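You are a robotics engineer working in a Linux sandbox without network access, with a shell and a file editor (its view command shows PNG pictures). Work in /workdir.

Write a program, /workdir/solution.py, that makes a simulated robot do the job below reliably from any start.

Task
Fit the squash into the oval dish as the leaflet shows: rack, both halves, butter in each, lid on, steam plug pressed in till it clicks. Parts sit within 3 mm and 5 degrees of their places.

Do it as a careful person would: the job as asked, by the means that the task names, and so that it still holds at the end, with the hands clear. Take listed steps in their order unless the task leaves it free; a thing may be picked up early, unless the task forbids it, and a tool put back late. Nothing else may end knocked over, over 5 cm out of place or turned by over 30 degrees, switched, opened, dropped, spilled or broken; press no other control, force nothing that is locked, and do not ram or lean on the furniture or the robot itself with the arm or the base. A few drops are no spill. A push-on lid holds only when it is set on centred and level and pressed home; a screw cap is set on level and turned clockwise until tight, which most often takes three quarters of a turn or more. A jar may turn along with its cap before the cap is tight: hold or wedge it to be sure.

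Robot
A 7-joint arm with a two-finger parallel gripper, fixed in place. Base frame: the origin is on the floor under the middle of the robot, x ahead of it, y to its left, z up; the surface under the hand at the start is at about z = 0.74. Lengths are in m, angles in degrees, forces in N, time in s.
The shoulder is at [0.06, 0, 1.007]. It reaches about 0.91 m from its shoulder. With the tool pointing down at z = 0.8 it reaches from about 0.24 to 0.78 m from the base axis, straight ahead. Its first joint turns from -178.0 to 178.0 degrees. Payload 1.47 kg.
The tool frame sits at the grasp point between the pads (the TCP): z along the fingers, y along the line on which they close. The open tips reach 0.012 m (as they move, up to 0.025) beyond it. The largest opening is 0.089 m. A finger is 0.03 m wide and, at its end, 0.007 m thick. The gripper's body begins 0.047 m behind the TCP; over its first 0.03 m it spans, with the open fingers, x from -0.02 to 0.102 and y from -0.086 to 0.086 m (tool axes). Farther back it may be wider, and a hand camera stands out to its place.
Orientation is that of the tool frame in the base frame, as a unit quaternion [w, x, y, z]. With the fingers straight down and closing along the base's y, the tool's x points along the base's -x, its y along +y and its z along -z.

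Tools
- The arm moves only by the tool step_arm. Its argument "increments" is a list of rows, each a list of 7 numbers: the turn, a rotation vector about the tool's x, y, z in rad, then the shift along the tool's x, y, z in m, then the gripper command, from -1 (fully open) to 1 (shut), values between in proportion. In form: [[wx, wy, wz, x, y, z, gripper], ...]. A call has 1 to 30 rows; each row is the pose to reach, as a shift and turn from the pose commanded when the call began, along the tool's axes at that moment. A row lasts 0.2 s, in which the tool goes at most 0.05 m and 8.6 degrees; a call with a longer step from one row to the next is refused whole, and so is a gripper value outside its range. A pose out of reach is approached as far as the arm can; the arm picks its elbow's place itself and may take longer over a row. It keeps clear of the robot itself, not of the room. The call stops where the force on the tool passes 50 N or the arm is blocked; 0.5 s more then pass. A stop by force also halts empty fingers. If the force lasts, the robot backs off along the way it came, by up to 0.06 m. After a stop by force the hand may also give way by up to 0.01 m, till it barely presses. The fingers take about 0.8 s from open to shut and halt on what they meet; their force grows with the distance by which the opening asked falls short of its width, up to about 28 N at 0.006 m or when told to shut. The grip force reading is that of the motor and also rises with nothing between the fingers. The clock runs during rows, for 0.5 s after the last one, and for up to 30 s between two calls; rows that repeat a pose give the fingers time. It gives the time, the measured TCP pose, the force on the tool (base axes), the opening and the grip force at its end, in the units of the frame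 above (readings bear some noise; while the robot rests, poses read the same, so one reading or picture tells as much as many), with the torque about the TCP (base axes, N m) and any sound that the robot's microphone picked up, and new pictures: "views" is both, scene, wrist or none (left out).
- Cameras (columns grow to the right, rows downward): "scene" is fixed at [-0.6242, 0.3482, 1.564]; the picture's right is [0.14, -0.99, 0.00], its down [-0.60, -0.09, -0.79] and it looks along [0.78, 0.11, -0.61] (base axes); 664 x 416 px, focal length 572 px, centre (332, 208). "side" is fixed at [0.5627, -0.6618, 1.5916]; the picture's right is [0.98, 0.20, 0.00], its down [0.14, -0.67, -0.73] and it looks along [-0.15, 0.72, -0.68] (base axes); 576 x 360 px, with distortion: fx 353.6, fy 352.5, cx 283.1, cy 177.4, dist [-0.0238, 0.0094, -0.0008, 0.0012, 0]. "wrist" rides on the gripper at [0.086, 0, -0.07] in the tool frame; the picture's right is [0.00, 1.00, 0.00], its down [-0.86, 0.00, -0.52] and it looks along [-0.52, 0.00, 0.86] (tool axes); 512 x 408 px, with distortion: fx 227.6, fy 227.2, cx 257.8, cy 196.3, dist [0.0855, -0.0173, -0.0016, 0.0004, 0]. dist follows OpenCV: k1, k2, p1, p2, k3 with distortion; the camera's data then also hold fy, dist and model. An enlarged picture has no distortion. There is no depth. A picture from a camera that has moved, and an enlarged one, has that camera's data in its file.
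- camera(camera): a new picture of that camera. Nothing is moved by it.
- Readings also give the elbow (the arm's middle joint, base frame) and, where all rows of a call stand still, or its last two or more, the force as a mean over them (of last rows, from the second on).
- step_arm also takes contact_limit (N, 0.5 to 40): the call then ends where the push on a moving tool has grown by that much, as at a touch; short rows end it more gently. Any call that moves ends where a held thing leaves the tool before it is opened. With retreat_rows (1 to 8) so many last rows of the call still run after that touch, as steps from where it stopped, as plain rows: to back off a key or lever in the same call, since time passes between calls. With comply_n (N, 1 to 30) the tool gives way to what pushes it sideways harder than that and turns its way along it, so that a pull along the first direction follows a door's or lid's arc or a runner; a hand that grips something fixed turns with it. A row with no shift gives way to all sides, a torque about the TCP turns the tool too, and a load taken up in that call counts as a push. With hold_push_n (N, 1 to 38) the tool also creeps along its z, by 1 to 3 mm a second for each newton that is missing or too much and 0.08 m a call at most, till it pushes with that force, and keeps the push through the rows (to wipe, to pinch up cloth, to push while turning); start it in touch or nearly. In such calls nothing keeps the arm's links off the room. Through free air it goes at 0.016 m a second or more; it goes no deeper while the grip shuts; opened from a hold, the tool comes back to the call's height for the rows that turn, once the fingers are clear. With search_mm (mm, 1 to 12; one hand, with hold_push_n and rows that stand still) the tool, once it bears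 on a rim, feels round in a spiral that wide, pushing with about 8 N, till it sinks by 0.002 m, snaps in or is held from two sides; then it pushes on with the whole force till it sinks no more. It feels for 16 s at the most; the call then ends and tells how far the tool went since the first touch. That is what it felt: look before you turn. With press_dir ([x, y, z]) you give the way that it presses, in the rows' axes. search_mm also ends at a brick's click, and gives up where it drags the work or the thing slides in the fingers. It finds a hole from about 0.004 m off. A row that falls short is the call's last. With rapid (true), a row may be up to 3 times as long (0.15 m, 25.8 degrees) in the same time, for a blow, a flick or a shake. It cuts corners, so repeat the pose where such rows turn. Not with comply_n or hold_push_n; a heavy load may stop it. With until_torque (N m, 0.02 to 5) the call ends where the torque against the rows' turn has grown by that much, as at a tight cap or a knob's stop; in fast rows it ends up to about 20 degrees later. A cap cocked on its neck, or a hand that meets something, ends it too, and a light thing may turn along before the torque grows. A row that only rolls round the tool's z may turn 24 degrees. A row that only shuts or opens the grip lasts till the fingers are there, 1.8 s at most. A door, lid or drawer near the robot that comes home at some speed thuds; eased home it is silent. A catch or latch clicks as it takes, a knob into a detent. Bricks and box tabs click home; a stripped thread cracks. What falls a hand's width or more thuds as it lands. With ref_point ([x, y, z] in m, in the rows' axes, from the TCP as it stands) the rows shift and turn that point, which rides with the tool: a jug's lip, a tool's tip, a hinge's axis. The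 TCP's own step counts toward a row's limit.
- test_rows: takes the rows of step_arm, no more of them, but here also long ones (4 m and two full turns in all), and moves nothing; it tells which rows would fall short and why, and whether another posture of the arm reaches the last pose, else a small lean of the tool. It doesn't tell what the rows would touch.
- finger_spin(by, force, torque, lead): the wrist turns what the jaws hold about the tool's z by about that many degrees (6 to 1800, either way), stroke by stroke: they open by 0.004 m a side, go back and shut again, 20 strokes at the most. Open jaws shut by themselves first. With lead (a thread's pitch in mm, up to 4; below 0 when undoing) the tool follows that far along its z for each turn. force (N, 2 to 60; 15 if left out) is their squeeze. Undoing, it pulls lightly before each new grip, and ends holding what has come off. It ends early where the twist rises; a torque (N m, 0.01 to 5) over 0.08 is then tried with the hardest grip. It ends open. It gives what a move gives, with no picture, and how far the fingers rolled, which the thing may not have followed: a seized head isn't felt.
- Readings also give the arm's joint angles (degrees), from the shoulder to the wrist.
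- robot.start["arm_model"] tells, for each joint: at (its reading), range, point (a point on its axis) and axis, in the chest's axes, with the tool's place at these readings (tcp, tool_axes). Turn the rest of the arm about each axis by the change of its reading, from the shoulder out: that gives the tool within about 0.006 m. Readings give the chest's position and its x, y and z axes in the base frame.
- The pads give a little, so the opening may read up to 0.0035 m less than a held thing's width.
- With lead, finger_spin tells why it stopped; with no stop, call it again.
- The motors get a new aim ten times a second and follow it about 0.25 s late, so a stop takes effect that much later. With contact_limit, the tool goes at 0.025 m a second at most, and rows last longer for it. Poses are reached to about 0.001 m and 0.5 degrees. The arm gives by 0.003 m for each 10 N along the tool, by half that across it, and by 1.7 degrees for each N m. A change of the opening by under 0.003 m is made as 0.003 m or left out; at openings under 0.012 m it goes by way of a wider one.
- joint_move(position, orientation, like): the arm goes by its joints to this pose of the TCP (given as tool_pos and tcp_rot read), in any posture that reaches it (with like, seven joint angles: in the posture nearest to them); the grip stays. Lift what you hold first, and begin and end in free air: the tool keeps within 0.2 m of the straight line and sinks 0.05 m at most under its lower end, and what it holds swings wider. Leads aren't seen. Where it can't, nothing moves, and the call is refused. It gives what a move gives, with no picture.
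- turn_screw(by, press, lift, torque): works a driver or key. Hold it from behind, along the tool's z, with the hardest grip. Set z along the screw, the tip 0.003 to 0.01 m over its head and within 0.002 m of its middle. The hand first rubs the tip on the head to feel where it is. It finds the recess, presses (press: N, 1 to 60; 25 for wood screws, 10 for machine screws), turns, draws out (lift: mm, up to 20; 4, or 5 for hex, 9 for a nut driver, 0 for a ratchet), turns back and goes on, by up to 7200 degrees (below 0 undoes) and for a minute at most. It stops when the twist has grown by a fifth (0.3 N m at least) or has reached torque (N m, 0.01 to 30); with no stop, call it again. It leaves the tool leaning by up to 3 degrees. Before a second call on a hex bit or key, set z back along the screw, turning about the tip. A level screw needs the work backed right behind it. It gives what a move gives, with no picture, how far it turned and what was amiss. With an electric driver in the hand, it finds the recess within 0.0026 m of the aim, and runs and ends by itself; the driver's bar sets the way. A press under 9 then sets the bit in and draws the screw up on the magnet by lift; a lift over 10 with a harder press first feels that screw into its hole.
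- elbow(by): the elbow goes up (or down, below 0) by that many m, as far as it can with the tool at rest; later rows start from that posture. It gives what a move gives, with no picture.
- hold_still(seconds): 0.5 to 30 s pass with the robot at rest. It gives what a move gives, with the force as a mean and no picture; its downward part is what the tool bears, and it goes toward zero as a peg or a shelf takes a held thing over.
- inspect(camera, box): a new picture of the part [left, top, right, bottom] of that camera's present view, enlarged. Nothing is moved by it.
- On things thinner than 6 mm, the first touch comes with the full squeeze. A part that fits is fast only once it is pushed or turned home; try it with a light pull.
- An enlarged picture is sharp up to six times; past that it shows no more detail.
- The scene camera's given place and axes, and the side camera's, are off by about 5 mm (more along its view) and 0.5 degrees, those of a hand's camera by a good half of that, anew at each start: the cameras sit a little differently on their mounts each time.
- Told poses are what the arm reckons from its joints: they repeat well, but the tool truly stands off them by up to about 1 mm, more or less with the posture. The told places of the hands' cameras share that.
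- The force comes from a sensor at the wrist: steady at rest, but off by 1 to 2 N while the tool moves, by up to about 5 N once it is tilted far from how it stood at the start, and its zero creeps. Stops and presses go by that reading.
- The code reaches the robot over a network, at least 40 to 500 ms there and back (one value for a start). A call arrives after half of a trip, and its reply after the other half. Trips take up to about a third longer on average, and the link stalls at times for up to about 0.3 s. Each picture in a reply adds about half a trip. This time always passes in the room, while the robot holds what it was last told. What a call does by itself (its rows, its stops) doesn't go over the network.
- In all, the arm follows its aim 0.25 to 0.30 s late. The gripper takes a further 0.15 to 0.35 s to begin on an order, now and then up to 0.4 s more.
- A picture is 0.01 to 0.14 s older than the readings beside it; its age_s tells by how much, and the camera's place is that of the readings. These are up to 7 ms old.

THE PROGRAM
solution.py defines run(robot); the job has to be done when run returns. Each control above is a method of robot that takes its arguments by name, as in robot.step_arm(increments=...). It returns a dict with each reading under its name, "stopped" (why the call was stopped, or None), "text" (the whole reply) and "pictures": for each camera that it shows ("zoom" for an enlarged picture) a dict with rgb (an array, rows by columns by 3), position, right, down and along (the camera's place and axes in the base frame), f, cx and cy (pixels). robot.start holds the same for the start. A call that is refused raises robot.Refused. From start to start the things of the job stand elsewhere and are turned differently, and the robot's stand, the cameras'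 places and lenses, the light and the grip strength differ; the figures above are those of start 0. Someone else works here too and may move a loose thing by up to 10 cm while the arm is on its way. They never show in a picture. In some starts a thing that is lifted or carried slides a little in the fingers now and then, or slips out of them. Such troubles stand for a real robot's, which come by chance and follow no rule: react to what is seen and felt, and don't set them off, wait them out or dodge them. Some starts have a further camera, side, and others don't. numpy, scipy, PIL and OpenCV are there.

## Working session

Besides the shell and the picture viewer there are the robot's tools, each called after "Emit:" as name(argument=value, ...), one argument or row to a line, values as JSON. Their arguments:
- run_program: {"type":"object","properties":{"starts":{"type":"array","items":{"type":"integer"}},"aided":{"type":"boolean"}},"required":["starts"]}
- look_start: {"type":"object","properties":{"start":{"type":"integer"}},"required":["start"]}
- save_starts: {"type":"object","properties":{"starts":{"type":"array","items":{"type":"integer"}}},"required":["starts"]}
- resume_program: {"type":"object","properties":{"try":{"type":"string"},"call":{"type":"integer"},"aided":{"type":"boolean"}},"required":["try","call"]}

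Start 0 reads:
t: 0.0
tool_pos: [0.2787, 0.454, 1.0063]
tcp_rot: [0.0, 0.0, 1.0, 0.0]
force: [0.0, 0.0, 0.0]
torque: [0.0, 0.0, 0.0]
finger_gap: 0.0889
grasp_force: 0.1
joint angles: [63.8, 5.3, 0.4, 104.2, 0.0, 70.5, -115.7]
elbow: [0.095, 0.071, 1.2941]
chest position: [-0.0002, -0.0, 1.0071]
chest axes: [[1.0, 0.0, 0.0], [0.0, 1.0, 0.0], [0.0, 0.0, 1.0]]
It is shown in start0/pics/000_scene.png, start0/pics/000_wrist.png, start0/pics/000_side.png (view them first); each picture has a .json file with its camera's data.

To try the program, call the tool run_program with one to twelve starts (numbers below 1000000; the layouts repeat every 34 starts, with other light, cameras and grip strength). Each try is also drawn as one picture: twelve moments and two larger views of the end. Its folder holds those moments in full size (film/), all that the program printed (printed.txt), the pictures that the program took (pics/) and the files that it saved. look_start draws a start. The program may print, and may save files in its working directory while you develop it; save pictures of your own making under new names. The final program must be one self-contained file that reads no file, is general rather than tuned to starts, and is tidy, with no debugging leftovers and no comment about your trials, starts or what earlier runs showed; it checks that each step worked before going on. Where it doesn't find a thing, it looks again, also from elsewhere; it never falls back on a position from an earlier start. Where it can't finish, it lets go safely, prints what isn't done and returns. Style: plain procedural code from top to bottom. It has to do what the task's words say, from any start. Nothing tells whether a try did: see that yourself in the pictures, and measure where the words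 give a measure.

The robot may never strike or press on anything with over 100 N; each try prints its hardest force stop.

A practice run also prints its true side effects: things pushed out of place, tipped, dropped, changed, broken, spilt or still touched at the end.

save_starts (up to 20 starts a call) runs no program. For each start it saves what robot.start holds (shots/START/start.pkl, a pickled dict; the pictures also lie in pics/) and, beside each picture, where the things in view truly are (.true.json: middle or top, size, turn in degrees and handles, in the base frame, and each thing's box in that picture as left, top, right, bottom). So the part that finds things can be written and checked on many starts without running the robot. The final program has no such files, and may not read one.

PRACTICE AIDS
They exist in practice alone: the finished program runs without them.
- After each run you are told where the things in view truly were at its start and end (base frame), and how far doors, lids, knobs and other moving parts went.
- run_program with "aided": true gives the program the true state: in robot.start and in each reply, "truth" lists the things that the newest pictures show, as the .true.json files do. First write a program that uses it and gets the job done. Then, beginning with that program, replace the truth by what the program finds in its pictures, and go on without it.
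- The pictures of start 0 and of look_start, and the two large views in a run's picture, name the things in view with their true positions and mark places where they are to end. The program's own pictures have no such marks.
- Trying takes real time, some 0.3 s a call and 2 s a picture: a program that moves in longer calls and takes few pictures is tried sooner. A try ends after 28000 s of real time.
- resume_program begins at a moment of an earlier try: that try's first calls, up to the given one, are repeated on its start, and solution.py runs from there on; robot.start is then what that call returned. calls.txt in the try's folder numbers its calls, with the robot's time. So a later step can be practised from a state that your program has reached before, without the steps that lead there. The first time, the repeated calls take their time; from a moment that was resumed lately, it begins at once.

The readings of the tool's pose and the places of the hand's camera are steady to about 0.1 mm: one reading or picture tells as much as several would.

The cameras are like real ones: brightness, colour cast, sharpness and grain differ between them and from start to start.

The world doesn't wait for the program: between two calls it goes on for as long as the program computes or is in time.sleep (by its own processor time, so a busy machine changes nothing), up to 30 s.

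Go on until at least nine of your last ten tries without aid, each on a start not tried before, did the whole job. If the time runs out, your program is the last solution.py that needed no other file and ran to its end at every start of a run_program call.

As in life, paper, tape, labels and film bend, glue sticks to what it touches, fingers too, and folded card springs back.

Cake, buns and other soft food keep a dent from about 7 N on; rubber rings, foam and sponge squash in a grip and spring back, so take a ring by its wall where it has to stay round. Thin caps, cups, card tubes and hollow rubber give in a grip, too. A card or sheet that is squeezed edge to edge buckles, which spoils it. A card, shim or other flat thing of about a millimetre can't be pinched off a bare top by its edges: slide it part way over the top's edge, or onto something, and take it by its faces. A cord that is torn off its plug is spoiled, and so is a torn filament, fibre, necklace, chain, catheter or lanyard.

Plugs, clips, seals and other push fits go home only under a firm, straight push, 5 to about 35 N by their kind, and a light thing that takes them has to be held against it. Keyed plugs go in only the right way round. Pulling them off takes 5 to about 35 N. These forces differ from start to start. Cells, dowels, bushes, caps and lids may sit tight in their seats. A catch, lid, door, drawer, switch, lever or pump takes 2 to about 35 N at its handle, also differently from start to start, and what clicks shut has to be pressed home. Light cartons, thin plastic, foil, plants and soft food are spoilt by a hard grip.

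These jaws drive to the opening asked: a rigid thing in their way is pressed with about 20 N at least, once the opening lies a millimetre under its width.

```bash
cd /workdir; ls -laR . | head -50; cat start0/pics/*.json; nproc; free -g; python3 -c "import cv2, scipy, numpy; print(cv2.__version__, scipy.__version__, numpy.__version__)"
```

```text
.:
total 16
drwxr-xr-x  4 agent agent 4096 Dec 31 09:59 .
drwxr-xr-x 22 root  root  4096 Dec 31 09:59 ..
drwxr-xr-x  2 agent agent 4096 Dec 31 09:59 pics
drwxr-xr-x  3 agent agent 4096 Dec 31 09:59 start0

./pics:
total 8
drwxr-xr-x 2 agent agent 4096 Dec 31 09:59 .
drwxr-xr-x 4 agent agent 4096 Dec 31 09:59 ..

./start0:
total 12
drwxr-xr-x 3 agent agent 4096 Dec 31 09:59 .
drwxr-xr-x 4 agent agent 4096 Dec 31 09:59 ..
drwxr-xr-x 2 agent agent 4096 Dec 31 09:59 pics

./start0/pics:
total 1036
drwxr-xr-x 2 agent agent   4096 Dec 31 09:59 .
drwxr-xr-x 3 agent agent   4096 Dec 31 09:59 ..
-rw-r--r-- 1 agent agent    198 Jan  1  1970 000_scene.json
-rw-r--r-- 1 agent agent 413402 Jan  1  1970 000_scene.png
-rw-r--r-- 1 agent agent    276 Jan  1  1970 000_side.json
-rw-r--r-- 1 agent agent 331795 Jan  1  1970 000_side.png
-rw-r--r-- 1 agent agent    274 Jan  1  1970 000_wrist.json
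-rw-r--r-- 1 agent agent 288664 Jan  1  1970 000_wrist.png
{"position": [-0.6242, 0.3482, 1.564], "right": [0.1396, -0.9902, 0.0], "down": [-0.6039, -0.0852, -0.7925], "along": [0.7847, 0.1106, -0.6099], "f": 571.5, "cx": 332.0, "cy": 208.0, "age_s": 0.032}{"position": [0.5627, -0.6618, 1.5916], "right": [0.9798, 0.1999, 0.0], "down": [0.1366, -0.6694, -0.7302], "along": [-0.146, 0.7155, -0.6832], "f": 353.6, "cx": 283.1, "cy": 177.4, "fy": 352.5, "dist": [-0.0238, 0.0094, -0.0008, 0.0012, 0], "model": "radial", "age_s": 0.034}{"position": [0.1929, 0.4539, 1.0759], "right": [0.0003, 1.0, 0.0003], "down": [0.8556, -0.0005, 0.5176], "along": [0.5176, 0.0001, -0.8556], "f": 227.6, "cx": 257.8, "cy": 196.3, "fy": 227.2, "dist": [0.0855, -0.0173, -0.0016, 0.0004, 0], "model": "radial", "age_s": 0.029}2
               total        used        free      shared  buff/cache   available
Mem:               3           0           3           0           0           3
Swap:              0           0           0
4.12.0 1.16.1 2.3.5
```

View /workdir/start0/pics/000_scene.png

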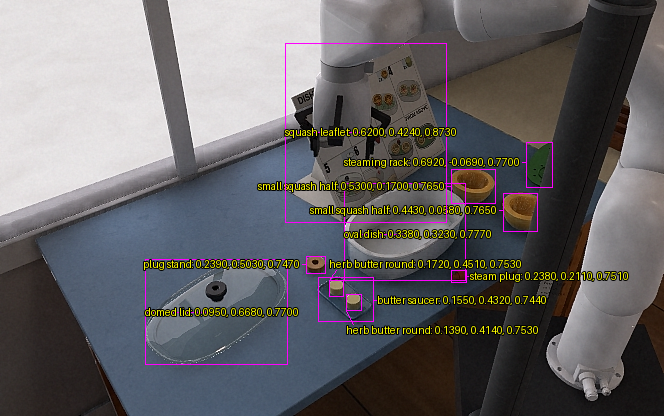

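View /workdir/start0/pics/000_wrist.png

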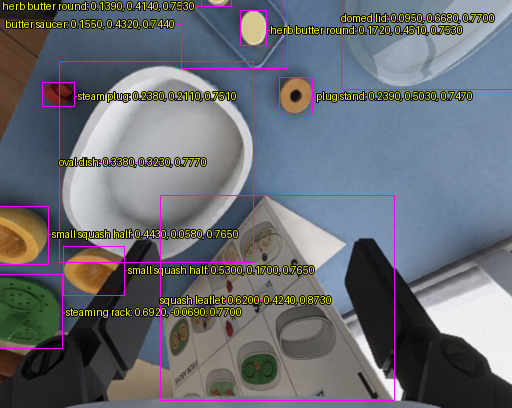

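View /workdir/start0/pics/000_side.png

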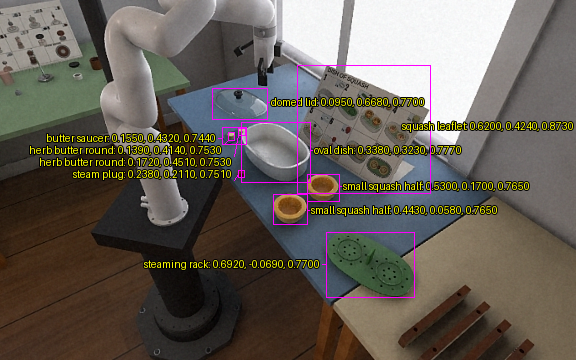

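Emit:
save_starts(
  starts=[0,1,2,3,4,5,6,7,8,9,10,11,12,13,14,15,16,17,18,19],
)

```text
shots/0: start.pkl, pics/000_scene.true.json, pics/000_wrist.true.json, pics/000_side.true.json
shots/1: start.pkl, pics/000_scene.true.json, pics/000_wrist.true.json, pics/000_side.true.json
shots/2: start.pkl, pics/000_scene.true.json, pics/000_wrist.true.json, pics/000_side.true.json
shots/3: start.pkl, pics/000_scene.true.json, pics/000_wrist.true.json, pics/000_side.true.json
shots/4: start.pkl, pics/000_scene.true.json, pics/000_wrist.true.json, pics/000_side.true.json
shots/5: start.pkl, pics/000_scene.true.json, pics/000_wrist.true.json, pics/000_side.true.json
shots/6: start.pkl, pics/000_scene.true.json, pics/000_wrist.true.json, pics/000_side.true.json
shots/7: start.pkl, pics/000_scene.true.json, pics/000_wrist.true.json, pics/000_side.true.json
shots/8: start.pkl, pics/000_scene.true.json, pics/000_wrist.true.json, pics/000_side.true.json
shots/9: start.pkl, pics/000_scene.true.json, pics/000_wrist.true.json, pics/000_side.true.json
shots/10: start.pkl, pics/000_scene.true.json, pics/000_wrist.true.json, pics/000_side.true.json
shots/11: start.pkl, pics/000_scene.true.json, pics/000_wrist.true.json, pics/000_side.true.json
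shots/12: start.pkl, pics/000_scene.true.json, pics/000_wrist.true.json, pics/000_side.true.json
shots/13: start.pkl, pics/000_scene.true.json, pics/000_wrist.true.json, pics/000_side.true.json
shots/14: start.pkl, pics/000_scene.true.json, pics/000_wrist.true.json, pics/000_side.true.json
shots/15: start.pkl, pics/000_scene.true.json, pics/000_wrist.true.json, pics/000_side.true.json
shots/16: start.pkl, pics/000_scene.true.json, pics/000_wrist.true.json, pics/000_side.true.json
shots/17: start.pkl, pics/000_scene.true.json, pics/000_wrist.true.json, pics/000_side.true.json
shots/18: start.pkl, pics/000_scene.true.json, pics/000_wrist.true.json, pics/000_side.true.json
shots/19: start.pkl, pics/000_scene.true.json, pics/000_wrist.true.json, pics/000_side.true.json
```

```bash
cd /workdir; ls shots/0 shots/0/pics; cat shots/0/pics/000_side.true.json; echo; python3 -c "
import pickle
d=pickle.load(open('shots/0/start.pkl','rb'))
for k,v in d.items():
    if k=='pictures':
        for c,p in v.items(): print(c,{a:(b.shape if hasattr(b,'shape') and a=='rgb' else b) for a,b in p.items()})
    else: print(k,repr(v))
"
```

```text
shots/0:
pics
start.pkl

shots/0/pics:
000_scene.json
000_scene.png
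000_scene.true.json
000_side.json
000_side.png
000_side.true.json
000_wrist.json
000_wrist.png
000_wrist.true.json
{"time_s": 0.0, "things": [{"name": "oval dish", "centre": [0.338, 0.323, 0.777], "size": [0.286, 0.182, 0.074], "yaw": -40.0, "tilt": 0, "foot_top_z": [0.74, 0.814], "box": [241, 122, 310, 182]}, {"name": "steaming rack", "centre": [0.692, -0.069, 0.77], "size": [0.251, 0.147, 0.06], "yaw": 153.0, "tilt": 0, "foot_top_z": [0.74, 0.8], "box": [326, 232, 414, 297]}, {"name": "small squash half", "centre": [0.443, 0.058, 0.765], "size": [0.102, 0.102, 0.051], "yaw": 136.0, "tilt": 0, "foot_top_z": [0.74, 0.791], "box": [273, 194, 307, 224]}, {"name": "herb butter round", "centre": [0.139, 0.414, 0.753], "size": [0.028, 0.028, 0.018], "yaw": -42.0, "tilt": 0, "foot_top_z": [0.744, 0.762], "box": [228, 132, 234, 140]}, {"name": "small squash half", "centre": [0.53, 0.17, 0.765], "size": [0.102, 0.102, 0.051], "yaw": -164.0, "tilt": 0, "foot_top_z": [0.74, 0.791], "box": [307, 174, 339, 201]}, {"name": "herb butter round", "centre": [0.172, 0.451, 0.753], "size": [0.028, 0.028, 0.018], "yaw": -42.0, "tilt": 0, "foot_top_z": [0.744, 0.762], "box": [238, 128, 245, 135]}, {"name": "domed lid", "centre": [0.095, 0.668, 0.77], "size": [0.286, 0.182, 0.061], "yaw": 146.0, "tilt": 0, "foot_top_z": [0.74, 0.801], "box": [212, 88, 267, 119]}, {"name": "steam plug", "centre": [0.238, 0.211, 0.751], "size": [0.022, 0.022, 0.027], "yaw": 117.0, "tilt": 90, "foot_top_z": [0.74, 0.762], "box": [238, 170, 244, 177]}, {"name": "plug stand", "centre": [0.239, 0.503, 0.747], "size": [0.04, 0.04, 0.014], "yaw": -45.0, "tilt": 0, "foot_top_z": [0.74, 0.754]}, {"name": "butter saucer", "centre": [0.155, 0.432, 0.744], "size": [0.11, 0.06, 0.008], "yaw": 48.0, "tilt": 0, "foot_top_z":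 [0.74, 0.748], "box": [222, 127, 246, 144]}, {"name": "squash leaflet", "centre": [0.62, 0.424, 0.873], "size": [0.42, 0.193, 0.265], "yaw": -35.0, "tilt": 0, "foot_top_z": [0.74, 1.005], "box": [297, 65, 430, 193]}]}
stopped None
text 't: 0.0\ntool_pos: [0.2787, 0.454, 1.0063]\ntcp_rot: [0.0, 0.0, 1.0, 0.0]\nforce: [0.0, 0.0, 0.0]\ntorque: [0.0, 0.0, 0.0]\nfinger_gap: 0.0889\ngrasp_force: 0.1\njoint angles: [63.8, 5.3, 0.4, 104.2, 0.0, 70.5, -115.7]\nelbow: [0.095, 0.071, 1.2941]\nchest position: [-0.0002, -0.0, 1.0071]\nchest axes: [[1.0, 0.0, 0.0], [0.0, 1.0, 0.0], [0.0, 0.0, 1.0]]'
t 0.0
tool_pos [0.2787, 0.454, 1.0063]
tcp_rot [0.0, 0.0, 1.0, 0.0]
force [0.0, 0.0, 0.0]
torque [0.0, 0.0, 0.0]
finger_gap 0.0889
grasp_force 0.1
joint angles [63.8, 5.3, 0.4, 104.2, 0.0, 70.5, -115.7]
elbow [0.095, 0.071, 1.2941]
chest position [-0.0002, -0.0, 1.0071]
chest axes [[1.0, 0.0, 0.0], [0.0, 1.0, 0.0], [0.0, 0.0, 1.0]]
scene {'position': array([-0.6242,  0.3482,  1.564 ]), 'right': array([ 0.1396, -0.9902,  0.    ]), 'down': array([-0.6039, -0.0852, -0.7925]), 'along': array([ 0.7847,  0.1106, -0.6099]), 'f': 571.5, 'cx': 332.0, 'cy': 208.0, 'age_s': 0.032, 'rgb': (416, 664, 3)}
wrist {'position': array([0.1929, 0.4539, 1.0759]), 'right': array([3.e-04, 1.e+00, 3.e-04]), 'down': array([ 8.556e-01, -5.000e-04,  5.176e-01]), 'along': array([ 5.176e-01,  1.000e-04, -8.556e-01]), 'f': 227.6, 'cx': 257.8, 'cy': 196.3, 'fy': 227.2, 'dist': array([ 0.0855, -0.0173, -0.0016,  0.0004,  0.    ]), 'model': 'radial', 'age_s': 0.029, 'rgb': (408, 512, 3)}
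side {'position': array([ 0.5627, -0.6618,  1.5916]), 'right': array([0.9798, 0.1999, 0.    ]), 'down': array([ 0.1366, -0.6694, -0.7302]), 'along': array([-0.146 ,  0.7155, -0.6832]), 'f': 353.6, 'cx': 283.1, 'cy': 177.4, 'fy': 352.5, 'dist': array([-0.0238,  0.0094, -0.0008,  0.0012,  0.    ]), 'model': 'radial', 'age_s': 0.034, 'rgb': (360, 576, 3)}
arm_model {'at': [63.85, 5.26, 0.43, 104.18, -0.03, 70.54, -115.74], 'range': [[-175.0, 175.0], [-116.0, 118.0], [-175.0, 175.0], [-3.0, 181.0], [-175.0, 175.0], [-95.0, 178.0], [-175.0, 175.0]], 'point': [[0.06, 0.0, 0.0], [0.06, 0.0, 0.0], [0.0718, 0.0241, 0.2918], [0.0945, 0.0712, 0.287], [0.2459, 0.3854, 0.2461], [0.2459, 0.3854, 0.2461], [0.2789, 0.4539, 0.1491]], 'axis': [[0.0, 0.0, 1.0], [-0.8976, 0.4408, 0.0], [0.0404, 0.0823, 0.9958], [-0.9009, 0.4341, 0.0007], [0.4091, 0.8496, -0.3328], [-0.901, 0.4339, 0.0002], [0.0, 0.0004, -1.0]], 'slides': [False, False, False, False, False, False, False], 'tcp': [0.2789, 0.454, -0.0007], 'tool_axes': [[-1.0, -0.0005, 0.0], [-0.0005, 1.0, 0.0004], [0.0, 0.0004, -1.0]]}
```

Emit:
save_starts(
  starts=[20,21,22,23,24,25,26,27,28,29,30,31,32,33,34,35,36,37,38,39],
)

```text
shots/20: start.pkl, pics/000_scene.true.json, pics/000_wrist.true.json, pics/000_side.true.json
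shots/21: start.pkl, pics/000_scene.true.json, pics/000_wrist.true.json, pics/000_side.true.json
shots/22: start.pkl, pics/000_scene.true.json, pics/000_wrist.true.json, pics/000_side.true.json
shots/23: start.pkl, pics/000_scene.true.json, pics/000_wrist.true.json, pics/000_side.true.json
shots/24: start.pkl, pics/000_scene.true.json, pics/000_wrist.true.json, pics/000_side.true.json
shots/25: start.pkl, pics/000_scene.true.json, pics/000_wrist.true.json, pics/000_side.true.json
shots/26: start.pkl, pics/000_scene.true.json, pics/000_wrist.true.json, pics/000_side.true.json
shots/27: start.pkl, pics/000_scene.true.json, pics/000_wrist.true.json, pics/000_side.true.json
shots/28: start.pkl, pics/000_scene.true.json, pics/000_wrist.true.json, pics/000_side.true.json
shots/29: start.pkl, pics/000_scene.true.json, pics/000_wrist.true.json, pics/000_side.true.json
shots/30: start.pkl, pics/000_scene.true.json, pics/000_wrist.true.json, pics/000_side.true.json
shots/31: start.pkl, pics/000_scene.true.json, pics/000_wrist.true.json, pics/000_side.true.json
shots/32: start.pkl, pics/000_scene.true.json, pics/000_wrist.true.json, pics/000_side.true.json
shots/33: start.pkl, pics/000_scene.true.json, pics/000_wrist.true.json, pics/000_side.true.json
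shots/34: start.pkl, pics/000_scene.true.json, pics/000_wrist.true.json, pics/000_side.true.json
shots/35: start.pkl, pics/000_scene.true.json, pics/000_wrist.true.json, pics/000_side.true.json
shots/36: start.pkl, pics/000_scene.true.json, pics/000_wrist.true.json, pics/000_side.true.json
shots/37: start.pkl, pics/000_scene.true.json, pics/000_wrist.true.json, pics/000_side.true.json
shots/38: start.pkl, pics/000_scene.true.json, pics/000_wrist.true.json, pics/000_side.true.json
shots/39: start.pkl, pics/000_scene.true.json, pics/000_wrist.true.json, pics/000_side.true.json
```

```bash
cd /workdir; mkdir -p dev; cat > dev/common.py <<'E'
import pickle, json, glob, os, numpy as np, cv2
def load(s):
    d=pickle.load(open(f'/workdir/shots/{s}/start.pkl','rb'))
    th=[]
    for f in sorted(glob.glob(f'/workdir/shots/{s}/pics/*.true.json')):
        for t in json.load(open(f))['things']:
            if not any(t['name']==u['name'] and t['centre']==u['centre'] for u in th): th.append(t)
    return d,th
E
python3 -c "
from dev.common import *
for s in range(20):
    d,th=load(s)
    print(s,d['tool_pos'],d['tcp_rot'],list(d['pictures']),d['chest position'],d['joint angles'])
    for t in sorted(th,key=lambda t:t['name']): print('   ',t['name'],t['centre'],t['size'],t['yaw'],t['tilt'],[k for k in t if k not in('name','centre','size','yaw','tilt','foot_top_z','box')] or '')
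"
```

```text
0 [0.2787, 0.454, 1.0063] [0.0, 0.0, 1.0, 0.0] ['scene', 'wrist', 'side'] [-0.0002, -0.0, 1.0071] [63.8, 5.3, 0.4, 104.2, 0.0, 70.5, -115.7]
    butter saucer [0.155, 0.432, 0.744] [0.11, 0.06, 0.008] 48.0 0 
    domed lid [0.095, 0.668, 0.77] [0.286, 0.182, 0.061] 146.0 0 
    herb butter round [0.139, 0.414, 0.753] [0.028, 0.028, 0.018] -42.0 0 
    herb butter round [0.172, 0.451, 0.753] [0.028, 0.028, 0.018] -42.0 0 
    oval dish [0.338, 0.323, 0.777] [0.286, 0.182, 0.074] -40.0 0 
    plug stand [0.239, 0.503, 0.747] [0.04, 0.04, 0.014] -45.0 0 
    small squash half [0.443, 0.058, 0.765] [0.102, 0.102, 0.051] 136.0 0 
    small squash half [0.53, 0.17, 0.765] [0.102, 0.102, 0.051] -164.0 0 
    squash leaflet [0.62, 0.424, 0.873] [0.42, 0.193, 0.265] -35.0 0 
    steam plug [0.238, 0.211, 0.751] [0.022, 0.022, 0.027] 117.0 90 
    steaming rack [0.692, -0.069, 0.77] [0.251, 0.147, 0.06] 153.0 0 
1 [0.4006, 0.1773, 1.0775] [0.0, 0.0, 1.0, 0.0] ['scene', 'wrist', 'side'] [0.0001, -0.0001, 1.0071] [71.9, -23.7, -35.6, 117.0, -13.6, 82.8, -139.7]
    butter saucer [0.281, 0.406, 0.744] [0.11, 0.06, 0.008] 58.0 0 
    domed lid [0.227, 0.633, 0.77] [0.286, 0.182, 0.061] 61.0 0 
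    herb butter round [0.268, 0.385, 0.753] [0.028, 0.028, 0.018] -32.0 0 
    herb butter round [0.294, 0.428, 0.753] [0.028, 0.028, 0.018] -32.0 0 
    oval dish [0.495, 0.35, 0.777] [0.286, 0.182, 0.074] 55.0 0 
    small squash half [0.627, 0.128, 0.765] [0.102, 0.102, 0.051] 112.0 0 
    small squash half [0.72, 0.28, 0.765] [0.102, 0.102, 0.051] 45.0 0 
    steam plug [0.444, 0.526, 0.751] [0.022, 0.022, 0.027] -63.0 90 
    steaming rack [0.805, 0.037, 0.77] [0.251, 0.147, 0.06] 38.0 0 
2 [0.4335, 0.276, 1.0333] [0.0, -0.001, 1.0, 0.0] ['scene', 'wrist', 'side'] [0.0002, 0.0001, 1.0068] [35.8, -2.8, 0.6, 109.1, 0.0, 73.7, -143.7]
    butter saucer [0.195, 0.442, 0.744] [0.11, 0.06, 0.008] 71.0 0 
    domed lid [0.203, 0.744, 0.77] [0.286, 0.182, 0.061] -150.0 0 
    herb butter round [0.187, 0.418, 0.753] [0.028, 0.028, 0.018] -19.0 0 
    herb butter round [0.203, 0.465, 0.753] [0.028, 0.028, 0.018] -19.0 0 
    oval dish [0.41, 0.371, 0.777] [0.286, 0.182, 0.074] 59.0 0 
    plug stand [0.274, 0.539, 0.747] [0.04, 0.04, 0.014] -45.0 0 
    small squash half [0.474, 0.126, 0.765] [0.102, 0.102, 0.051] -29.0 0 
    small squash half [0.656, 0.314, 0.765] [0.102, 0.102, 0.051] 69.0 0 
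    squash leaflet [0.623, 0.63, 0.873] [0.42, 0.193, 0.265] -48.0 0 
    steam plug [0.307, 0.499, 0.751] [0.022, 0.022, 0.027] -73.0 90 
    steaming rack [0.721, 0.101, 0.77] [0.251, 0.147, 0.06] 26.0 0 
3 [0.1673, 0.3984, 1.012] [0.0, 0.0, 1.0, 0.0] ['scene', 'wrist', 'side'] [-0.0, 0.0, 1.0069] [74.1, -12.4, 0.7, 122.6, 0.2, 69.8, -105.3]
    butter saucer [0.291, 0.49, 0.744] [0.11, 0.06, 0.008] 47.0 0 
    domed lid [0.211, 0.723, 0.77] [0.286, 0.182, 0.061] -81.0 0 
    herb butter round [0.274, 0.472, 0.753] [0.028, 0.028, 0.018] -43.0 0 
    herb butter round [0.308, 0.508, 0.753] [0.028, 0.028, 0.018] -43.0 0 
    oval dish [0.503, 0.447, 0.777] [0.286, 0.182, 0.074] -143.0 0 
    plug stand [0.38, 0.574, 0.747] [0.04, 0.04, 0.014] -45.0 0 
    small squash half [0.547, 0.208, 0.765] [0.102, 0.102, 0.051] 78.0 0 
    small squash half [0.688, 0.337, 0.765] [0.102, 0.102, 0.051] 134.0 0 
    steam plug [0.299, 0.363, 0.751] [0.022, 0.022, 0.027] -55.0 90 
    steaming rack [0.763, 0.159, 0.77] [0.251, 0.147, 0.06] 43.0 0 
4 [0.4378, 0.2989, 1.0962] [0.0, 0.0, 1.0, 0.0] ['scene', 'wrist', 'side'] [0.0002, 0.0001, 1.0069] [36.0, 0.9, 2.4, 94.7, -0.1, 84.4, -141.6]
    domed lid [0.07, 0.65, 0.77] [0.286, 0.182, 0.061] 140.0 0 
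    herb butter round [0.147, 0.406, 0.753] [0.028, 0.028, 0.018] -26.0 0 
    herb butter round [0.169, 0.45, 0.753] [0.028, 0.028, 0.018] -26.0 0 
    oval dish [0.379, 0.366, 0.777] [0.286, 0.182, 0.074] 24.0 0 
    small squash half [0.444, 0.11, 0.765] [0.102, 0.102, 0.051] -45.0 0 
    small squash half [0.549, 0.187, 0.765] [0.102, 0.102, 0.051] -145.0 0 
    squash leaflet [0.625, 0.575, 0.873] [0.42, 0.193, 0.265] -49.0 0 
    steam plug [0.142, 0.298, 0.751] [0.022, 0.022, 0.027] 8.0 90 
    steaming rack [0.626, 0.01, 0.77] [0.251, 0.147, 0.06] -120.0 0 
5 [0.3912, 0.0164, 1.0615] [0.0, 0.001, 1.0, 0.0] ['scene', 'wrist', 'side'] [-0.0001, -0.0, 1.007] [72.1, -49.2, -45.2, 125.9, -32.6, 92.9, -143.0]
    domed lid [0.198, 0.657, 0.77] [0.286, 0.182, 0.061] -74.0 0 
    herb butter round [0.313, 0.454, 0.753] [0.028, 0.028, 0.018] -48.0 0 
    herb butter round [0.35, 0.488, 0.753] [0.028, 0.028, 0.018] -48.0 0 
    oval dish [0.553, 0.34, 0.777] [0.286, 0.182, 0.074] 35.0 0 
    small squash half [0.608, 0.123, 0.765] [0.102, 0.102, 0.051] -140.0 0 
    small squash half [0.728, 0.226, 0.765] [0.102, 0.102, 0.051] -48.0 0 
    steam plug [0.478, 0.477, 0.751] [0.022, 0.022, 0.027] 167.0 90 
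    steaming rack [0.854, 0.077, 0.77] [0.251, 0.147, 0.06] -139.0 0 
6 [0.4476, 0.0474, 1.0493] [0.0, -0.001, 1.0, 0.0] ['scene', 'wrist', 'side'] [0.0001, -0.0, 1.0069] [84.3, -41.0, -56.5, 118.8, -33.2, 87.3, -142.8]
    domed lid [0.305, 0.558, 0.77] [0.286, 0.182, 0.061] 44.0 0 
    herb butter round [0.29, 0.336, 0.753] [0.028, 0.028, 0.018] -46.0 0 
    herb butter round [0.326, 0.371, 0.753] [0.028, 0.028, 0.018] -46.0 0 
    oval dish [0.478, 0.249, 0.777] [0.286, 0.182, 0.074] 132.0 0 
    small squash half [0.567, -0.014, 0.765] [0.102, 0.102, 0.051] -114.0 0 
    small squash half [0.701, 0.115, 0.765] [0.102, 0.102, 0.051] 51.0 0 
    steam plug [0.31, 0.235, 0.751] [0.022, 0.022, 0.027] 60.0 90 
    steaming rack [0.852, -0.05, 0.77] [0.251, 0.147, 0.06] 18.0 0 
7 [0.0381, 0.3721, 1.0456] [0.0, 0.0, 1.0, 0.001] ['scene', 'wrist', 'side'] [0.0001, -0.0, 1.0071] [91.6, -20.8, 1.4, 124.7, 0.5, 76.0, -87.1]
    butter saucer [0.262, 0.424, 0.744] [0.11, 0.06, 0.008] 35.0 0 
    domed lid [0.218, 0.75, 0.77] [0.286, 0.182, 0.061] 125.0 0 
    herb butter round [0.242, 0.409, 0.753] [0.028, 0.028, 0.018] -55.0 0 
    herb butter round [0.282, 0.438, 0.753] [0.028, 0.028, 0.018] -55.0 0 
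    oval dish [0.478, 0.399, 0.777] [0.286, 0.182, 0.074] 54.0 0 
    small squash half [0.582, 0.208, 0.765] [0.102, 0.102, 0.051] 17.0 0 
    small squash half [0.685, 0.32, 0.765] [0.102, 0.102, 0.051] 44.0 0 
    steam plug [0.401, 0.601, 0.751] [0.022, 0.022, 0.027] -133.0 90 
    steaming rack [0.753, 0.015, 0.77] [0.251, 0.147, 0.06] -91.0 0 
8 [0.5333, -0.0197, 1.0248] [0.001, 0.001, 1.0, 0.001] ['scene', 'wrist', 'side'] [0.0, -0.0001, 1.0071] [-106.5, -49.5, 74.4, 104.8, 47.2, 91.8, 142.3]
    domed lid [0.152, 0.711, 0.77] [0.286, 0.182, 0.061] 27.0 0 
    herb butter round [0.236, 0.452, 0.753] [0.028, 0.028, 0.018] -36.0 0 
    herb butter round [0.265, 0.493, 0.753] [0.028, 0.028, 0.018] -36.0 0 
    oval dish [0.432, 0.393, 0.777] [0.286, 0.182, 0.074] 47.0 0 
    small squash half [0.532, 0.191, 0.765] [0.102, 0.102, 0.051] -51.0 0 
    small squash half [0.68, 0.341, 0.765] [0.102, 0.102, 0.051] 22.0 0 
    steam plug [0.141, 0.466, 0.751] [0.022, 0.022, 0.027] 81.0 90 
    steaming rack [0.653, 0.028, 0.77] [0.251, 0.147, 0.06] 134.0 0 
9 [0.0737, 0.359, 1.0848] [0.0, 0.0, 1.0, -0.001] ['scene', 'wrist', 'side'] [-0.0, -0.0001, 1.0069] [87.2, -23.0, 0.5, 120.1, 0.2, 82.9, -92.4]
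    butter saucer [0.196, 0.495, 0.744] [0.11, 0.06, 0.008] 60.0 0 
    domed lid [0.235, 0.801, 0.77] [0.286, 0.182, 0.061] -89.0 0 
    herb butter round [0.184, 0.473, 0.753] [0.028, 0.028, 0.018] -30.0 0 
    herb butter round [0.209, 0.517, 0.753] [0.028, 0.028, 0.018] -30.0 0 
    oval dish [0.438, 0.484, 0.777] [0.286, 0.182, 0.074] 45.0 0 
    small squash half [0.456, 0.216, 0.765] [0.102, 0.102, 0.051] -120.0 0 
    small squash half [0.587, 0.374, 0.765] [0.102, 0.102, 0.051] 7.0 0 
    steam plug [0.296, 0.299, 0.751] [0.022, 0.022, 0.027] 131.0 90 
    steaming rack [0.687, 0.136, 0.77] [0.251, 0.147, 0.06] -170.0 0 
10 [0.3863, 0.1825, 1.0934] [0.0, 0.0, 1.0, 0.0] ['scene', 'wrist', 'side'] [-0.0, 0.0001, 1.007] [66.8, -23.8, -29.5, 115.9, -11.5, 85.2, -139.7]
    domed lid [0.213, 0.76, 0.77] [0.286, 0.182, 0.061] -91.0 0 
    herb butter round [0.126, 0.469, 0.753] [0.028, 0.028, 0.018] -58.0 0 
    herb butter round [0.169, 0.496, 0.753] [0.028, 0.028, 0.018] -58.0 0 
    oval dish [0.349, 0.339, 0.777] [0.286, 0.182, 0.074] 136.0 0 
    small squash half [0.564, 0.203, 0.765] [0.102, 0.102, 0.051] 37.0 0 
    small squash half [0.545, 0.405, 0.765] [0.102, 0.102, 0.051] -142.0 0 
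    steam plug [0.057, 0.434, 0.751] [0.022, 0.022, 0.027] 69.0 90 
    steaming rack [0.718, 0.062, 0.77] [0.251, 0.147, 0.06] -121.0 0 
11 [0.1233, 0.3975, 1.0621] [0.001, -0.001, 1.0, 0.001] ['scene', 'wrist', 'side'] [-0.0, -0.0002, 1.007] [79.2, -15.1, 1.5, 117.0, 0.3, 77.9, -99.4]
    butter saucer [0.315, 0.392, 0.744] [0.11, 0.06, 0.008] 32.0 0 
    domed lid [0.231, 0.629, 0.77] [0.286, 0.182, 0.061] 85.0 0 
    herb butter round [0.294, 0.378, 0.753] [0.028, 0.028, 0.018] -58.0 0 
    herb butter round [0.336, 0.405, 0.753] [0.028, 0.028, 0.018] -58.0 0 
    oval dish [0.515, 0.289, 0.777] [0.286, 0.182, 0.074] -49.0 0 
    plug stand [0.416, 0.468, 0.747] [0.04, 0.04, 0.014] -45.0 0 
    small squash half [0.631, 0.031, 0.765] [0.102, 0.102, 0.051] -38.0 0 
    small squash half [0.723, 0.167, 0.765] [0.102, 0.102, 0.051] 50.0 0 
    steam plug [0.62, 0.405, 0.751] [0.022, 0.022, 0.027] 148.0 90 
    steaming rack [0.876, -0.109, 0.77] [0.251, 0.147, 0.06] 137.0 0 
12 [0.4169, 0.3337, 1.0792] [0.0, 0.0, 1.0, 0.0] ['scene', 'wrist', 'side'] [0.0, 0.0001, 1.0069] [41.3, 2.0, 1.8, 96.2, 0.0, 81.8, -136.9]
    butter saucer [0.276, 0.382, 0.744] [0.11, 0.06, 0.008] 58.0 0 
    domed lid [0.233, 0.609, 0.77] [0.286, 0.182, 0.061] 60.0 0 
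    herb butter round [0.263, 0.361, 0.753] [0.028, 0.028, 0.018] -32.0 0 
    herb butter round [0.29, 0.403, 0.753] [0.028, 0.028, 0.018] -32.0 0 
    oval dish [0.488, 0.358, 0.777] [0.286, 0.182, 0.074] -128.0 0 
    plug stand [0.38, 0.503, 0.747] [0.04, 0.04, 0.014] -45.0 0 
    small squash half [0.586, 0.07, 0.765] [0.102, 0.102, 0.051] -49.0 0 
    small squash half [0.686, 0.206, 0.765] [0.102, 0.102, 0.051] -174.0 0 
    steam plug [0.542, 0.604, 0.751] [0.022, 0.022, 0.027] 54.0 90 
    steaming rack [0.746, -0.007, 0.77] [0.251, 0.147, 0.06] 47.0 0 
13 [0.3686, 0.1325, 1.017] [0.0, 0.002, 1.0, 0.002] ['scene', 'wrist', 'side'] [-0.0001, 0.0, 1.0071] [65.1, -34.6, -33.4, 134.3, -18.6, 76.2, -138.6]
    domed lid [0.143, 0.696, 0.77] [0.286, 0.182, 0.061] 173.0 0 
    herb butter round [0.245, 0.471, 0.753] [0.028, 0.028, 0.018] -56.0 0 
    herb butter round [0.286, 0.499, 0.753] [0.028, 0.028, 0.018] -56.0 0 
    oval dish [0.488, 0.389, 0.777] [0.286, 0.182, 0.074] -45.0 0 
    small squash half [0.564, 0.14, 0.765] [0.102, 0.102, 0.051] 120.0 0 
    small squash half [0.684, 0.261, 0.765] [0.102, 0.102, 0.051] -155.0 0 
    steam plug [0.565, 0.495, 0.751] [0.022, 0.022, 0.027] -101.0 90 
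    steaming rack [0.739, 0.084, 0.77] [0.251, 0.147, 0.06] 42.0 0 
14 [0.1871, 0.3418, 1.0876] [-0.001, 0.001, 1.0, 0.001] ['scene', 'wrist', 'side'] [-0.0001, 0.0, 1.0072] [70.0, -22.0, -0.4, 118.9, 0.0, 83.1, -110.2]
    butter saucer [0.331, 0.38, 0.744] [0.11, 0.06, 0.008] 57.0 0 
    domed lid [0.263, 0.603, 0.77] [0.286, 0.182, 0.061] -162.0 0 
    herb butter round [0.318, 0.359, 0.753] [0.028, 0.028, 0.018] -33.0 0 
    herb butter round [0.345, 0.401, 0.753] [0.028, 0.028, 0.018] -33.0 0 
    oval dish [0.489, 0.32, 0.777] [0.286, 0.182, 0.074] -137.0 0 
    plug stand [0.416, 0.468, 0.747] [0.04, 0.04, 0.014] -45.0 0 
    small squash half [0.548, 0.117, 0.765] [0.102, 0.102, 0.051] -112.0 0 
    small squash half [0.75, 0.125, 0.765] [0.102, 0.102, 0.051] -23.0 0 
    steam plug [0.637, 0.264, 0.751] [0.022, 0.022, 0.027] 64.0 90 
    steaming rack [0.879, 0.014, 0.77] [0.251, 0.147, 0.06] -136.0 0 
15 [0.3005, 0.4107, 1.0551] [0.001, -0.001, 1.0, 0.0] ['scene', 'wrist', 'side'] [0.0001, 0.0001, 1.0071] [59.3, -0.8, 0.4, 103.4, -0.1, 77.4, -120.4]
    butter saucer [0.268, 0.331, 0.744] [0.11, 0.06, 0.008] 33.0 0 
    domed lid [0.179, 0.57, 0.77] [0.286, 0.182, 0.061] -61.0 0 
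    herb butter round [0.247, 0.318, 0.753] [0.028, 0.028, 0.018] -57.0 0 
    herb butter round [0.289, 0.345, 0.753] [0.028, 0.028, 0.018] -57.0 0 
    oval dish [0.458, 0.23, 0.777] [0.286, 0.182, 0.074] -44.0 0 
    plug stand [0.38, 0.433, 0.747] [0.04, 0.04, 0.014] -45.0 0 
    small squash half [0.568, 0.023, 0.765] [0.102, 0.102, 0.051] -47.0 0 
    small squash half [0.704, 0.26, 0.765] [0.102, 0.102, 0.051] 57.0 0 
    steam plug [0.574, 0.39, 0.751] [0.022, 0.022, 0.027] 148.0 90 
    steaming rack [0.845, -0.001, 0.77] [0.251, 0.147, 0.06] 178.0 0 
16 [0.3128, 0.3316, 1.0662] [0.0, -0.001, 1.0, 0.0] ['scene', 'wrist', 'side'] [-0.0001, 0.0001, 1.007] [51.3, -12.1, 1.2, 113.5, 0.3, 78.6, -127.6]
    butter saucer [0.242, 0.389, 0.744] [0.11, 0.06, 0.008] 40.0 0 
    domed lid [0.233, 0.673, 0.77] [0.286, 0.182, 0.061] 135.0 0 
    herb butter round [0.223, 0.373, 0.753] [0.028, 0.028, 0.018] -50.0 0 
    herb butter round [0.261, 0.405, 0.753] [0.028, 0.028, 0.018] -50.0 0 
    oval dish [0.468, 0.346, 0.777] [0.286, 0.182, 0.074] -134.0 0 
    plug stand [0.345, 0.468, 0.747] [0.04, 0.04, 0.014] -45.0 0 
    small squash half [0.461, 0.083, 0.765] [0.102, 0.102, 0.051] 90.0 0 
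    small squash half [0.588, 0.2, 0.765] [0.102, 0.102, 0.051] -15.0 0 
    steam plug [0.403, 0.488, 0.751] [0.022, 0.022, 0.027] -151.0 90 
    steaming rack [0.735, 0.031, 0.77] [0.251, 0.147, 0.06] 78.0 0 
17 [0.4079, 0.0913, 1.0751] [0.0, 0.001, 1.0, 0.0] ['scene', 'wrist', 'side'] [-0.0, -0.0001, 1.0071] [86.1, -43.1, -48.6, 119.6, -30.8, 91.8, -134.6]
    domed lid [0.186, 0.702, 0.77] [0.286, 0.182, 0.061] -136.0 0 
    herb butter round [0.23, 0.416, 0.753] [0.028, 0.028, 0.018] -25.0 0 
    herb butter round [0.251, 0.461, 0.753] [0.028, 0.028, 0.018] -25.0 0 
    oval dish [0.441, 0.377, 0.777] [0.286, 0.182, 0.074] 54.0 0 
    small squash half [0.522, 0.152, 0.765] [0.102, 0.102, 0.051] -132.0 0 
    small squash half [0.657, 0.308, 0.765] [0.102, 0.102, 0.051] 80.0 0 
    steam plug [0.381, 0.531, 0.751] [0.022, 0.022, 0.027] 62.0 90 
    steaming rack [0.818, 0.086, 0.77] [0.251, 0.147, 0.06] -18.0 0 
18 [0.2891, 0.365, 1.0978] [0.001, -0.003, 1.0, -0.001] ['scene', 'wrist', 'side'] [-0.0, 0.0001, 1.007] [57.7, -9.0, 0.3, 105.2, -0.1, 83.8, -122.4]
    butter saucer [0.322, 0.499, 0.744] [0.11, 0.06, 0.008] 44.0 0 
    domed lid [0.18, 0.686, 0.77] [0.286, 0.182, 0.061] -77.0 0 
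    herb butter round [0.304, 0.481, 0.753] [0.028, 0.028, 0.018] -46.0 0 
    herb butter round [0.34, 0.516, 0.753] [0.028, 0.028, 0.018] -46.0 0 
    oval dish [0.523, 0.457, 0.777] [0.286, 0.182, 0.074] 49.0 0 
    plug stand [0.38, 0.574, 0.747] [0.04, 0.04, 0.014] -45.0 0 
    small squash half [0.555, 0.178, 0.765] [0.102, 0.102, 0.051] 112.0 0 
    small squash half [0.725, 0.328, 0.765] [0.102, 0.102, 0.051] -1.0 0 
    steam plug [0.377, 0.346, 0.751] [0.022, 0.022, 0.027] -157.0 90 
    steaming rack [0.775, 0.057, 0.77] [0.251, 0.147, 0.06] 46.0 0 
19 [0.3776, 0.3778, 1.0878] [0.0, 0.0, 1.0, 0.0] ['scene', 'wrist', 'side'] [-0.0, 0.0, 1.0071] [49.5, 3.1, 0.5, 93.5, 0.0, 83.4, -130.0]
    butter saucer [0.244, 0.428, 0.744] [0.11, 0.06, 0.008] 46.0 0 
    domed lid [0.204, 0.651, 0.77] [0.286, 0.182, 0.061] -148.0 0 
    herb butter round [0.227, 0.41, 0.753] [0.028, 0.028, 0.018] -44.0 0 
    herb butter round [0.261, 0.446, 0.753] [0.028, 0.028, 0.018] -44.0 0 
    oval dish [0.407, 0.317, 0.777] [0.286, 0.182, 0.074] -47.0 0 
    plug stand [0.31, 0.504, 0.747] [0.04, 0.04, 0.014] -45.0 0 
    small squash half [0.549, 0.108, 0.765] [0.102, 0.102, 0.051] -116.0 0 
    small squash half [0.65, 0.244, 0.765] [0.102, 0.102, 0.051] -142.0 0 
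    squash leaflet [0.639, 0.592, 0.873] [0.42, 0.193, 0.265] -46.0 0 
    steam plug [0.485, 0.445, 0.751] [0.022, 0.022, 0.027] -96.0 90 
    steaming rack [0.803, 0.001, 0.77] [0.251, 0.147, 0.06] 109.0 0 
```

```bash
cd /workdir; cat > dev/mont.py <<'E'
import sys; sys.path.insert(0,'/workdir')
from dev.common import *
def mont(ims,cols,w,h):
    out=[]
    for im in ims:
        k=min(w/im.shape[1],h/im.shape[0])
        r=cv2.resize(im,None,fx=k,fy=k,interpolation=cv2.INTER_AREA if k<1 else cv2.INTER_CUBIC)
        c=np.zeros((h,w,3),np.uint8); c[:min(h,r.shape[0]),:min(w,r.shape[1])]=r[:h,:w]; out.append(c)
    while len(out)%cols: out.append(np.zeros((h,w,3),np.uint8))
    return np.vstack([np.hstack(out[i:i+cols]) for i in range(0,len(out),cols)])
if __name__=='__main__':
    out,cols,w,h=sys.argv[1],*map(int,sys.argv[2:5])
    ims=[]
    for f in sys.argv[5:]:
        im=cv2.imread(f); cv2.putText(im,f[-32:],(3,14),0,0.5,(0,255,255),1); ims.append(im)
    cv2.imwrite(out,mont(ims,cols,w,h))
E
python3 dev/mont.py /tmp/m1.png 3 600 400 $(for s in 1 2 3 4 5 6 7 8 9; do echo shots/$s/pics/000_scene.png; done)
python3 dev/mont.py /tmp/m2.png 3 600 400 $(for s in 1 2 3 4 5 6 7 8 9; do echo shots/$s/pics/000_wrist.png; done)
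python3 -c "
from dev.common import *
for s in range(40):
    d,th=load(s)
    print(s,*[(c,p['rgb'].shape[:2],p['f'],np.round(p['position'],2).tolist() if c!='wrist' else (p['cx'],p['cy']),p.get('model')) for c,p in d['pictures'].items()])
"
```

```text
0 ('scene', (416, 664), 571.5, [-0.62, 0.35, 1.56], None) ('wrist', (408, 512), 227.6, (257.8, 196.3), 'radial') ('side', (360, 576), 353.6, [0.56, -0.66, 1.59], 'radial')
1 ('scene', (416, 664), 388.3, [0.76, -0.37, 1.64], None) ('wrist', (408, 512), 227.6, (257.8, 196.3), 'radial') ('side', (360, 576), 408.9, [-0.22, 0.6, 1.64], 'radial')
2 ('scene', (416, 664), 529.8, [-0.27, 0.57, 1.78], None) ('wrist', (408, 512), 227.6, (257.8, 196.3), 'radial') ('side', (360, 576), 475.1, [-1.1, 0.86, 1.9], 'radial')
3 ('scene', (416, 664), 475.5, [0.64, -0.42, 1.51], None) ('wrist', (408, 512), 227.6, (257.8, 196.3), 'radial') ('side', (360, 576), 475.1, [0.82, -1.01, 1.93], 'radial')
4 ('scene', (416, 664), 510.3, [-0.38, 0.5, 1.69], None) ('wrist', (408, 512), 227.6, (257.8, 196.3), 'radial') ('side', (360, 576), 475.1, [-0.96, 0.66, 2.15], 'radial')
5 ('scene', (416, 664), 504.4, [-0.31, 0.59, 1.65], None) ('wrist', (408, 512), 227.6, (257.8, 196.3), 'radial') ('side', (360, 576), 453.6, [0.89, -0.61, 1.88], 'radial')
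6 ('scene', (416, 664), 571.5, [-0.13, 0.25, 1.79], None) ('wrist', (408, 512), 227.6, (257.8, 196.3), 'radial') ('side', (360, 576), 430.3, [0.7, -0.74, 1.48], 'radial')
7 ('scene', (416, 664), 538.0, [0.93, -0.77, 1.7], None) ('wrist', (408, 512), 227.6, (257.8, 196.3), 'radial') ('side', (360, 576), 475.1, [-0.41, 0.71, 1.52], 'radial')
8 ('scene', (416, 664), 393.8, [0.94, -0.34, 1.49], None) ('wrist', (408, 512), 227.6, (257.8, 196.3), 'radial') ('side', (360, 576), 475.1, [-1.1, 0.6, 1.89], 'radial')
9 ('scene', (416, 664), 458.7, [0.67, -0.51, 1.46], None) ('wrist', (408, 512), 227.6, (257.8, 196.3), 'radial') ('side', (360, 576), 475.1, [-0.32, 0.78, 1.7], 'radial')
10 ('scene', (416, 664), 571.5, [-0.32, 0.58, 1.74], None) ('wrist', (408, 512), 227.6, (257.8, 196.3), 'radial') ('side', (360, 576), 475.1, [-0.8, 0.72, 2.3], 'radial')
11 ('scene', (416, 664), 571.5, [0.47, -0.81, 2.01], None) ('wrist', (408, 512), 227.6, (257.8, 196.3), 'radial') ('side', (360, 576), 412.3, [-0.14, 0.51, 1.84], 'radial')
12 ('scene', (416, 664), 439.2, [0.67, -0.54, 1.47], None) ('wrist', (408, 512), 227.6, (257.8, 196.3), 'radial') ('side', (360, 576), 463.0, [-0.41, 0.4, 1.47], 'radial')
13 ('scene', (416, 664), 495.0, [-0.34, 0.59, 1.69], None) ('wrist', (408, 512), 227.6, (257.8, 196.3), 'radial') ('side', (360, 576), 318.9, [0.71, -0.28, 1.69], 'radial')
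14 ('scene', (416, 664), 571.5, [0.57, -0.67, 1.99], None) ('wrist', (408, 512), 227.6, (257.8, 196.3), 'radial') ('side', (360, 576), 382.6, [-0.2, 0.79, 1.56], 'radial')
15 ('scene', (416, 664), 571.5, [0.5, -1.01, 1.62], None) ('wrist', (408, 512), 227.6, (257.8, 196.3), 'radial') ('side', (360, 576), 457.0, [-0.44, 0.56, 1.45], 'radial')
16 ('scene', (416, 664), 571.5, [-0.38, 0.53, 1.64], None) ('wrist', (408, 512), 227.6, (257.8, 196.3), 'radial') ('side', (360, 576), 438.5, [0.42, -0.55, 1.64], 'radial')
17 ('scene', (416, 664), 546.0, [-0.35, 0.48, 1.65], None) ('wrist', (408, 512), 227.6, (257.8, 196.3), 'radial') ('side', (360, 576), 475.1, [-0.9, 0.6, 2.14], 'radial')
18 ('scene', (416, 664), 466.5, [0.48, -0.46, 1.54], None) ('wrist', (408, 512), 227.6, (257.8, 196.3), 'radial') ('side', (360, 576), 406.7, [-0.32, 0.65, 1.63], 'radial')
19 ('scene', (416, 664), 451.6, [0.5, -0.54, 1.69], None) ('wrist', (408, 512), 227.6, (257.8, 196.3), 'radial') ('side', (360, 576), 447.0, [-0.31, 0.51, 1.69], 'radial')
20 ('scene', (416, 664), 436.0, [-0.29, 0.73, 1.67], None) ('wrist', (408, 512), 227.6, (257.8, 196.3), 'radial') ('side', (360, 576), 475.1, [-0.91, 1.03, 2.02], 'radial')
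21 ('scene', (416, 664), 571.5, [0.75, -0.7, 1.78], None) ('wrist', (408, 512), 227.6, (257.8, 196.3), 'radial') ('side', (360, 576), 422.6, [-0.47, 0.68, 1.57], 'radial')
22 ('scene', (416, 664), 481.2, [-0.24, 0.56, 1.78], None) ('wrist', (408, 512), 227.6, (257.8, 196.3), 'radial') ('side', (360, 576), 475.1, [-1.08, 0.8, 1.93], 'radial')
23 ('scene', (416, 664), 571.5, [-0.69, 0.79, 1.83], None) ('wrist', (408, 512), 227.6, (257.8, 196.3), 'radial') ('side', (360, 576), 475.1, [0.27, -0.72, 1.5], 'radial')
24 ('scene', (416, 664), 571.5, [-0.45, 0.6, 1.45], None) ('wrist', (408, 512), 227.6, (257.8, 196.3), 'radial') ('side', (360, 576), 400.2, [0.41, -0.68, 1.45], 'radial')
25 ('scene', (416, 664), 449.5, [-0.19, 0.53, 1.77], None) ('wrist', (408, 512), 227.6, (257.8, 196.3), 'radial') ('side', (360, 576), 475.1, [-0.72, 0.71, 2.28], 'radial')
26 ('scene', (416, 664), 568.8, [-0.57, 0.6, 1.49], None) ('wrist', (408, 512), 227.6, (257.8, 196.3), 'radial') ('side', (360, 576), 393.3, [0.43, -0.59, 1.49], 'radial')
27 ('scene', (416, 664), 499.6, [-0.25, 0.5, 1.79], None) ('wrist', (408, 512), 227.6, (257.8, 196.3), 'radial') ('side', (360, 576), 475.1, [-0.76, 0.62, 2.33], 'radial')
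28 ('scene', (416, 664), 571.5, [-0.48, 0.87, 1.79], None) ('wrist', (408, 512), 227.6, (257.8, 196.3), 'radial') ('side', (360, 576), 475.1, [-0.89, 0.52, 2.04], 'radial')
29 ('scene', (416, 664), 506.2, [-0.4, 0.53, 1.63], None) ('wrist', (408, 512), 227.6, (257.8, 196.3), 'radial') ('side', (360, 576), 475.1, [-0.92, 0.71, 2.13], 'radial')
30 ('scene', (416, 664), 571.5, [0.57, -0.58, 2.02], None) ('wrist', (408, 512), 227.6, (257.8, 196.3), 'radial') ('side', (360, 576), 427.8, [1.2, -0.25, 2.0], 'radial')
31 ('scene', (416, 664), 562.6, [0.94, -0.63, 1.75], None) ('wrist', (408, 512), 227.6, (257.8, 196.3), 'radial') ('side', (360, 576), 310.2, [-0.03, 1.07, 1.75], 'radial')
32 ('scene', (416, 664), 571.5, [-0.33, 0.35, 1.78], None) ('wrist', (408, 512), 227.6, (257.8, 196.3), 'radial') ('side', (360, 576), 304.3, [0.17, 0.9, 1.81], 'radial')
33 ('scene', (416, 664), 426.3, [0.71, -0.44, 1.6], None) ('wrist', (408, 512), 227.6, (257.8, 196.3), 'radial') ('side', (360, 576), 462.9, [-0.48, 0.3, 1.6], 'radial')
34 ('scene', (416, 664), 571.5, [0.7, -0.78, 1.96], None) ('wrist', (408, 512), 227.6, (257.8, 196.3), 'radial') ('side', (360, 576), 475.1, [-0.59, 1.18, 1.64], 'radial')
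35 ('scene', (416, 664), 396.4, [0.59, -0.34, 1.72], None) ('wrist', (408, 512), 227.6, (257.8, 196.3), 'radial') ('side', (360, 576), 475.1, [0.67, -0.81, 2.29], 'radial')
36 ('scene', (416, 664), 395.6, [0.67, -0.35, 1.71], None) ('wrist', (408, 512), 227.6, (257.8, 196.3), 'radial') ('side', (360, 576), 475.1, [0.4, -0.92, 2.26], 'radial')
37 ('scene', (416, 664), 465.1, [0.77, -0.41, 1.45], None) ('wrist', (408, 512), 227.6, (257.8, 196.3), 'radial') ('side', (360, 576), 475.1, [0.42, -0.45, 2.03], 'radial')
38 ('scene', (416, 664), 434.5, [0.55, -0.53, 1.47], None) ('wrist', (408, 512), 227.6, (257.8, 196.3), 'radial') ('side', (360, 576), 475.1, [0.72, -1.14, 1.86], 'radial')
39 ('scene', (416, 664), 485.7, [0.57, -0.53, 1.54], None) ('wrist', (408, 512), 227.6, (257.8, 196.3), 'radial') ('side', (360, 576), 475.1, [0.68, -1.2, 1.86], 'radial')
```

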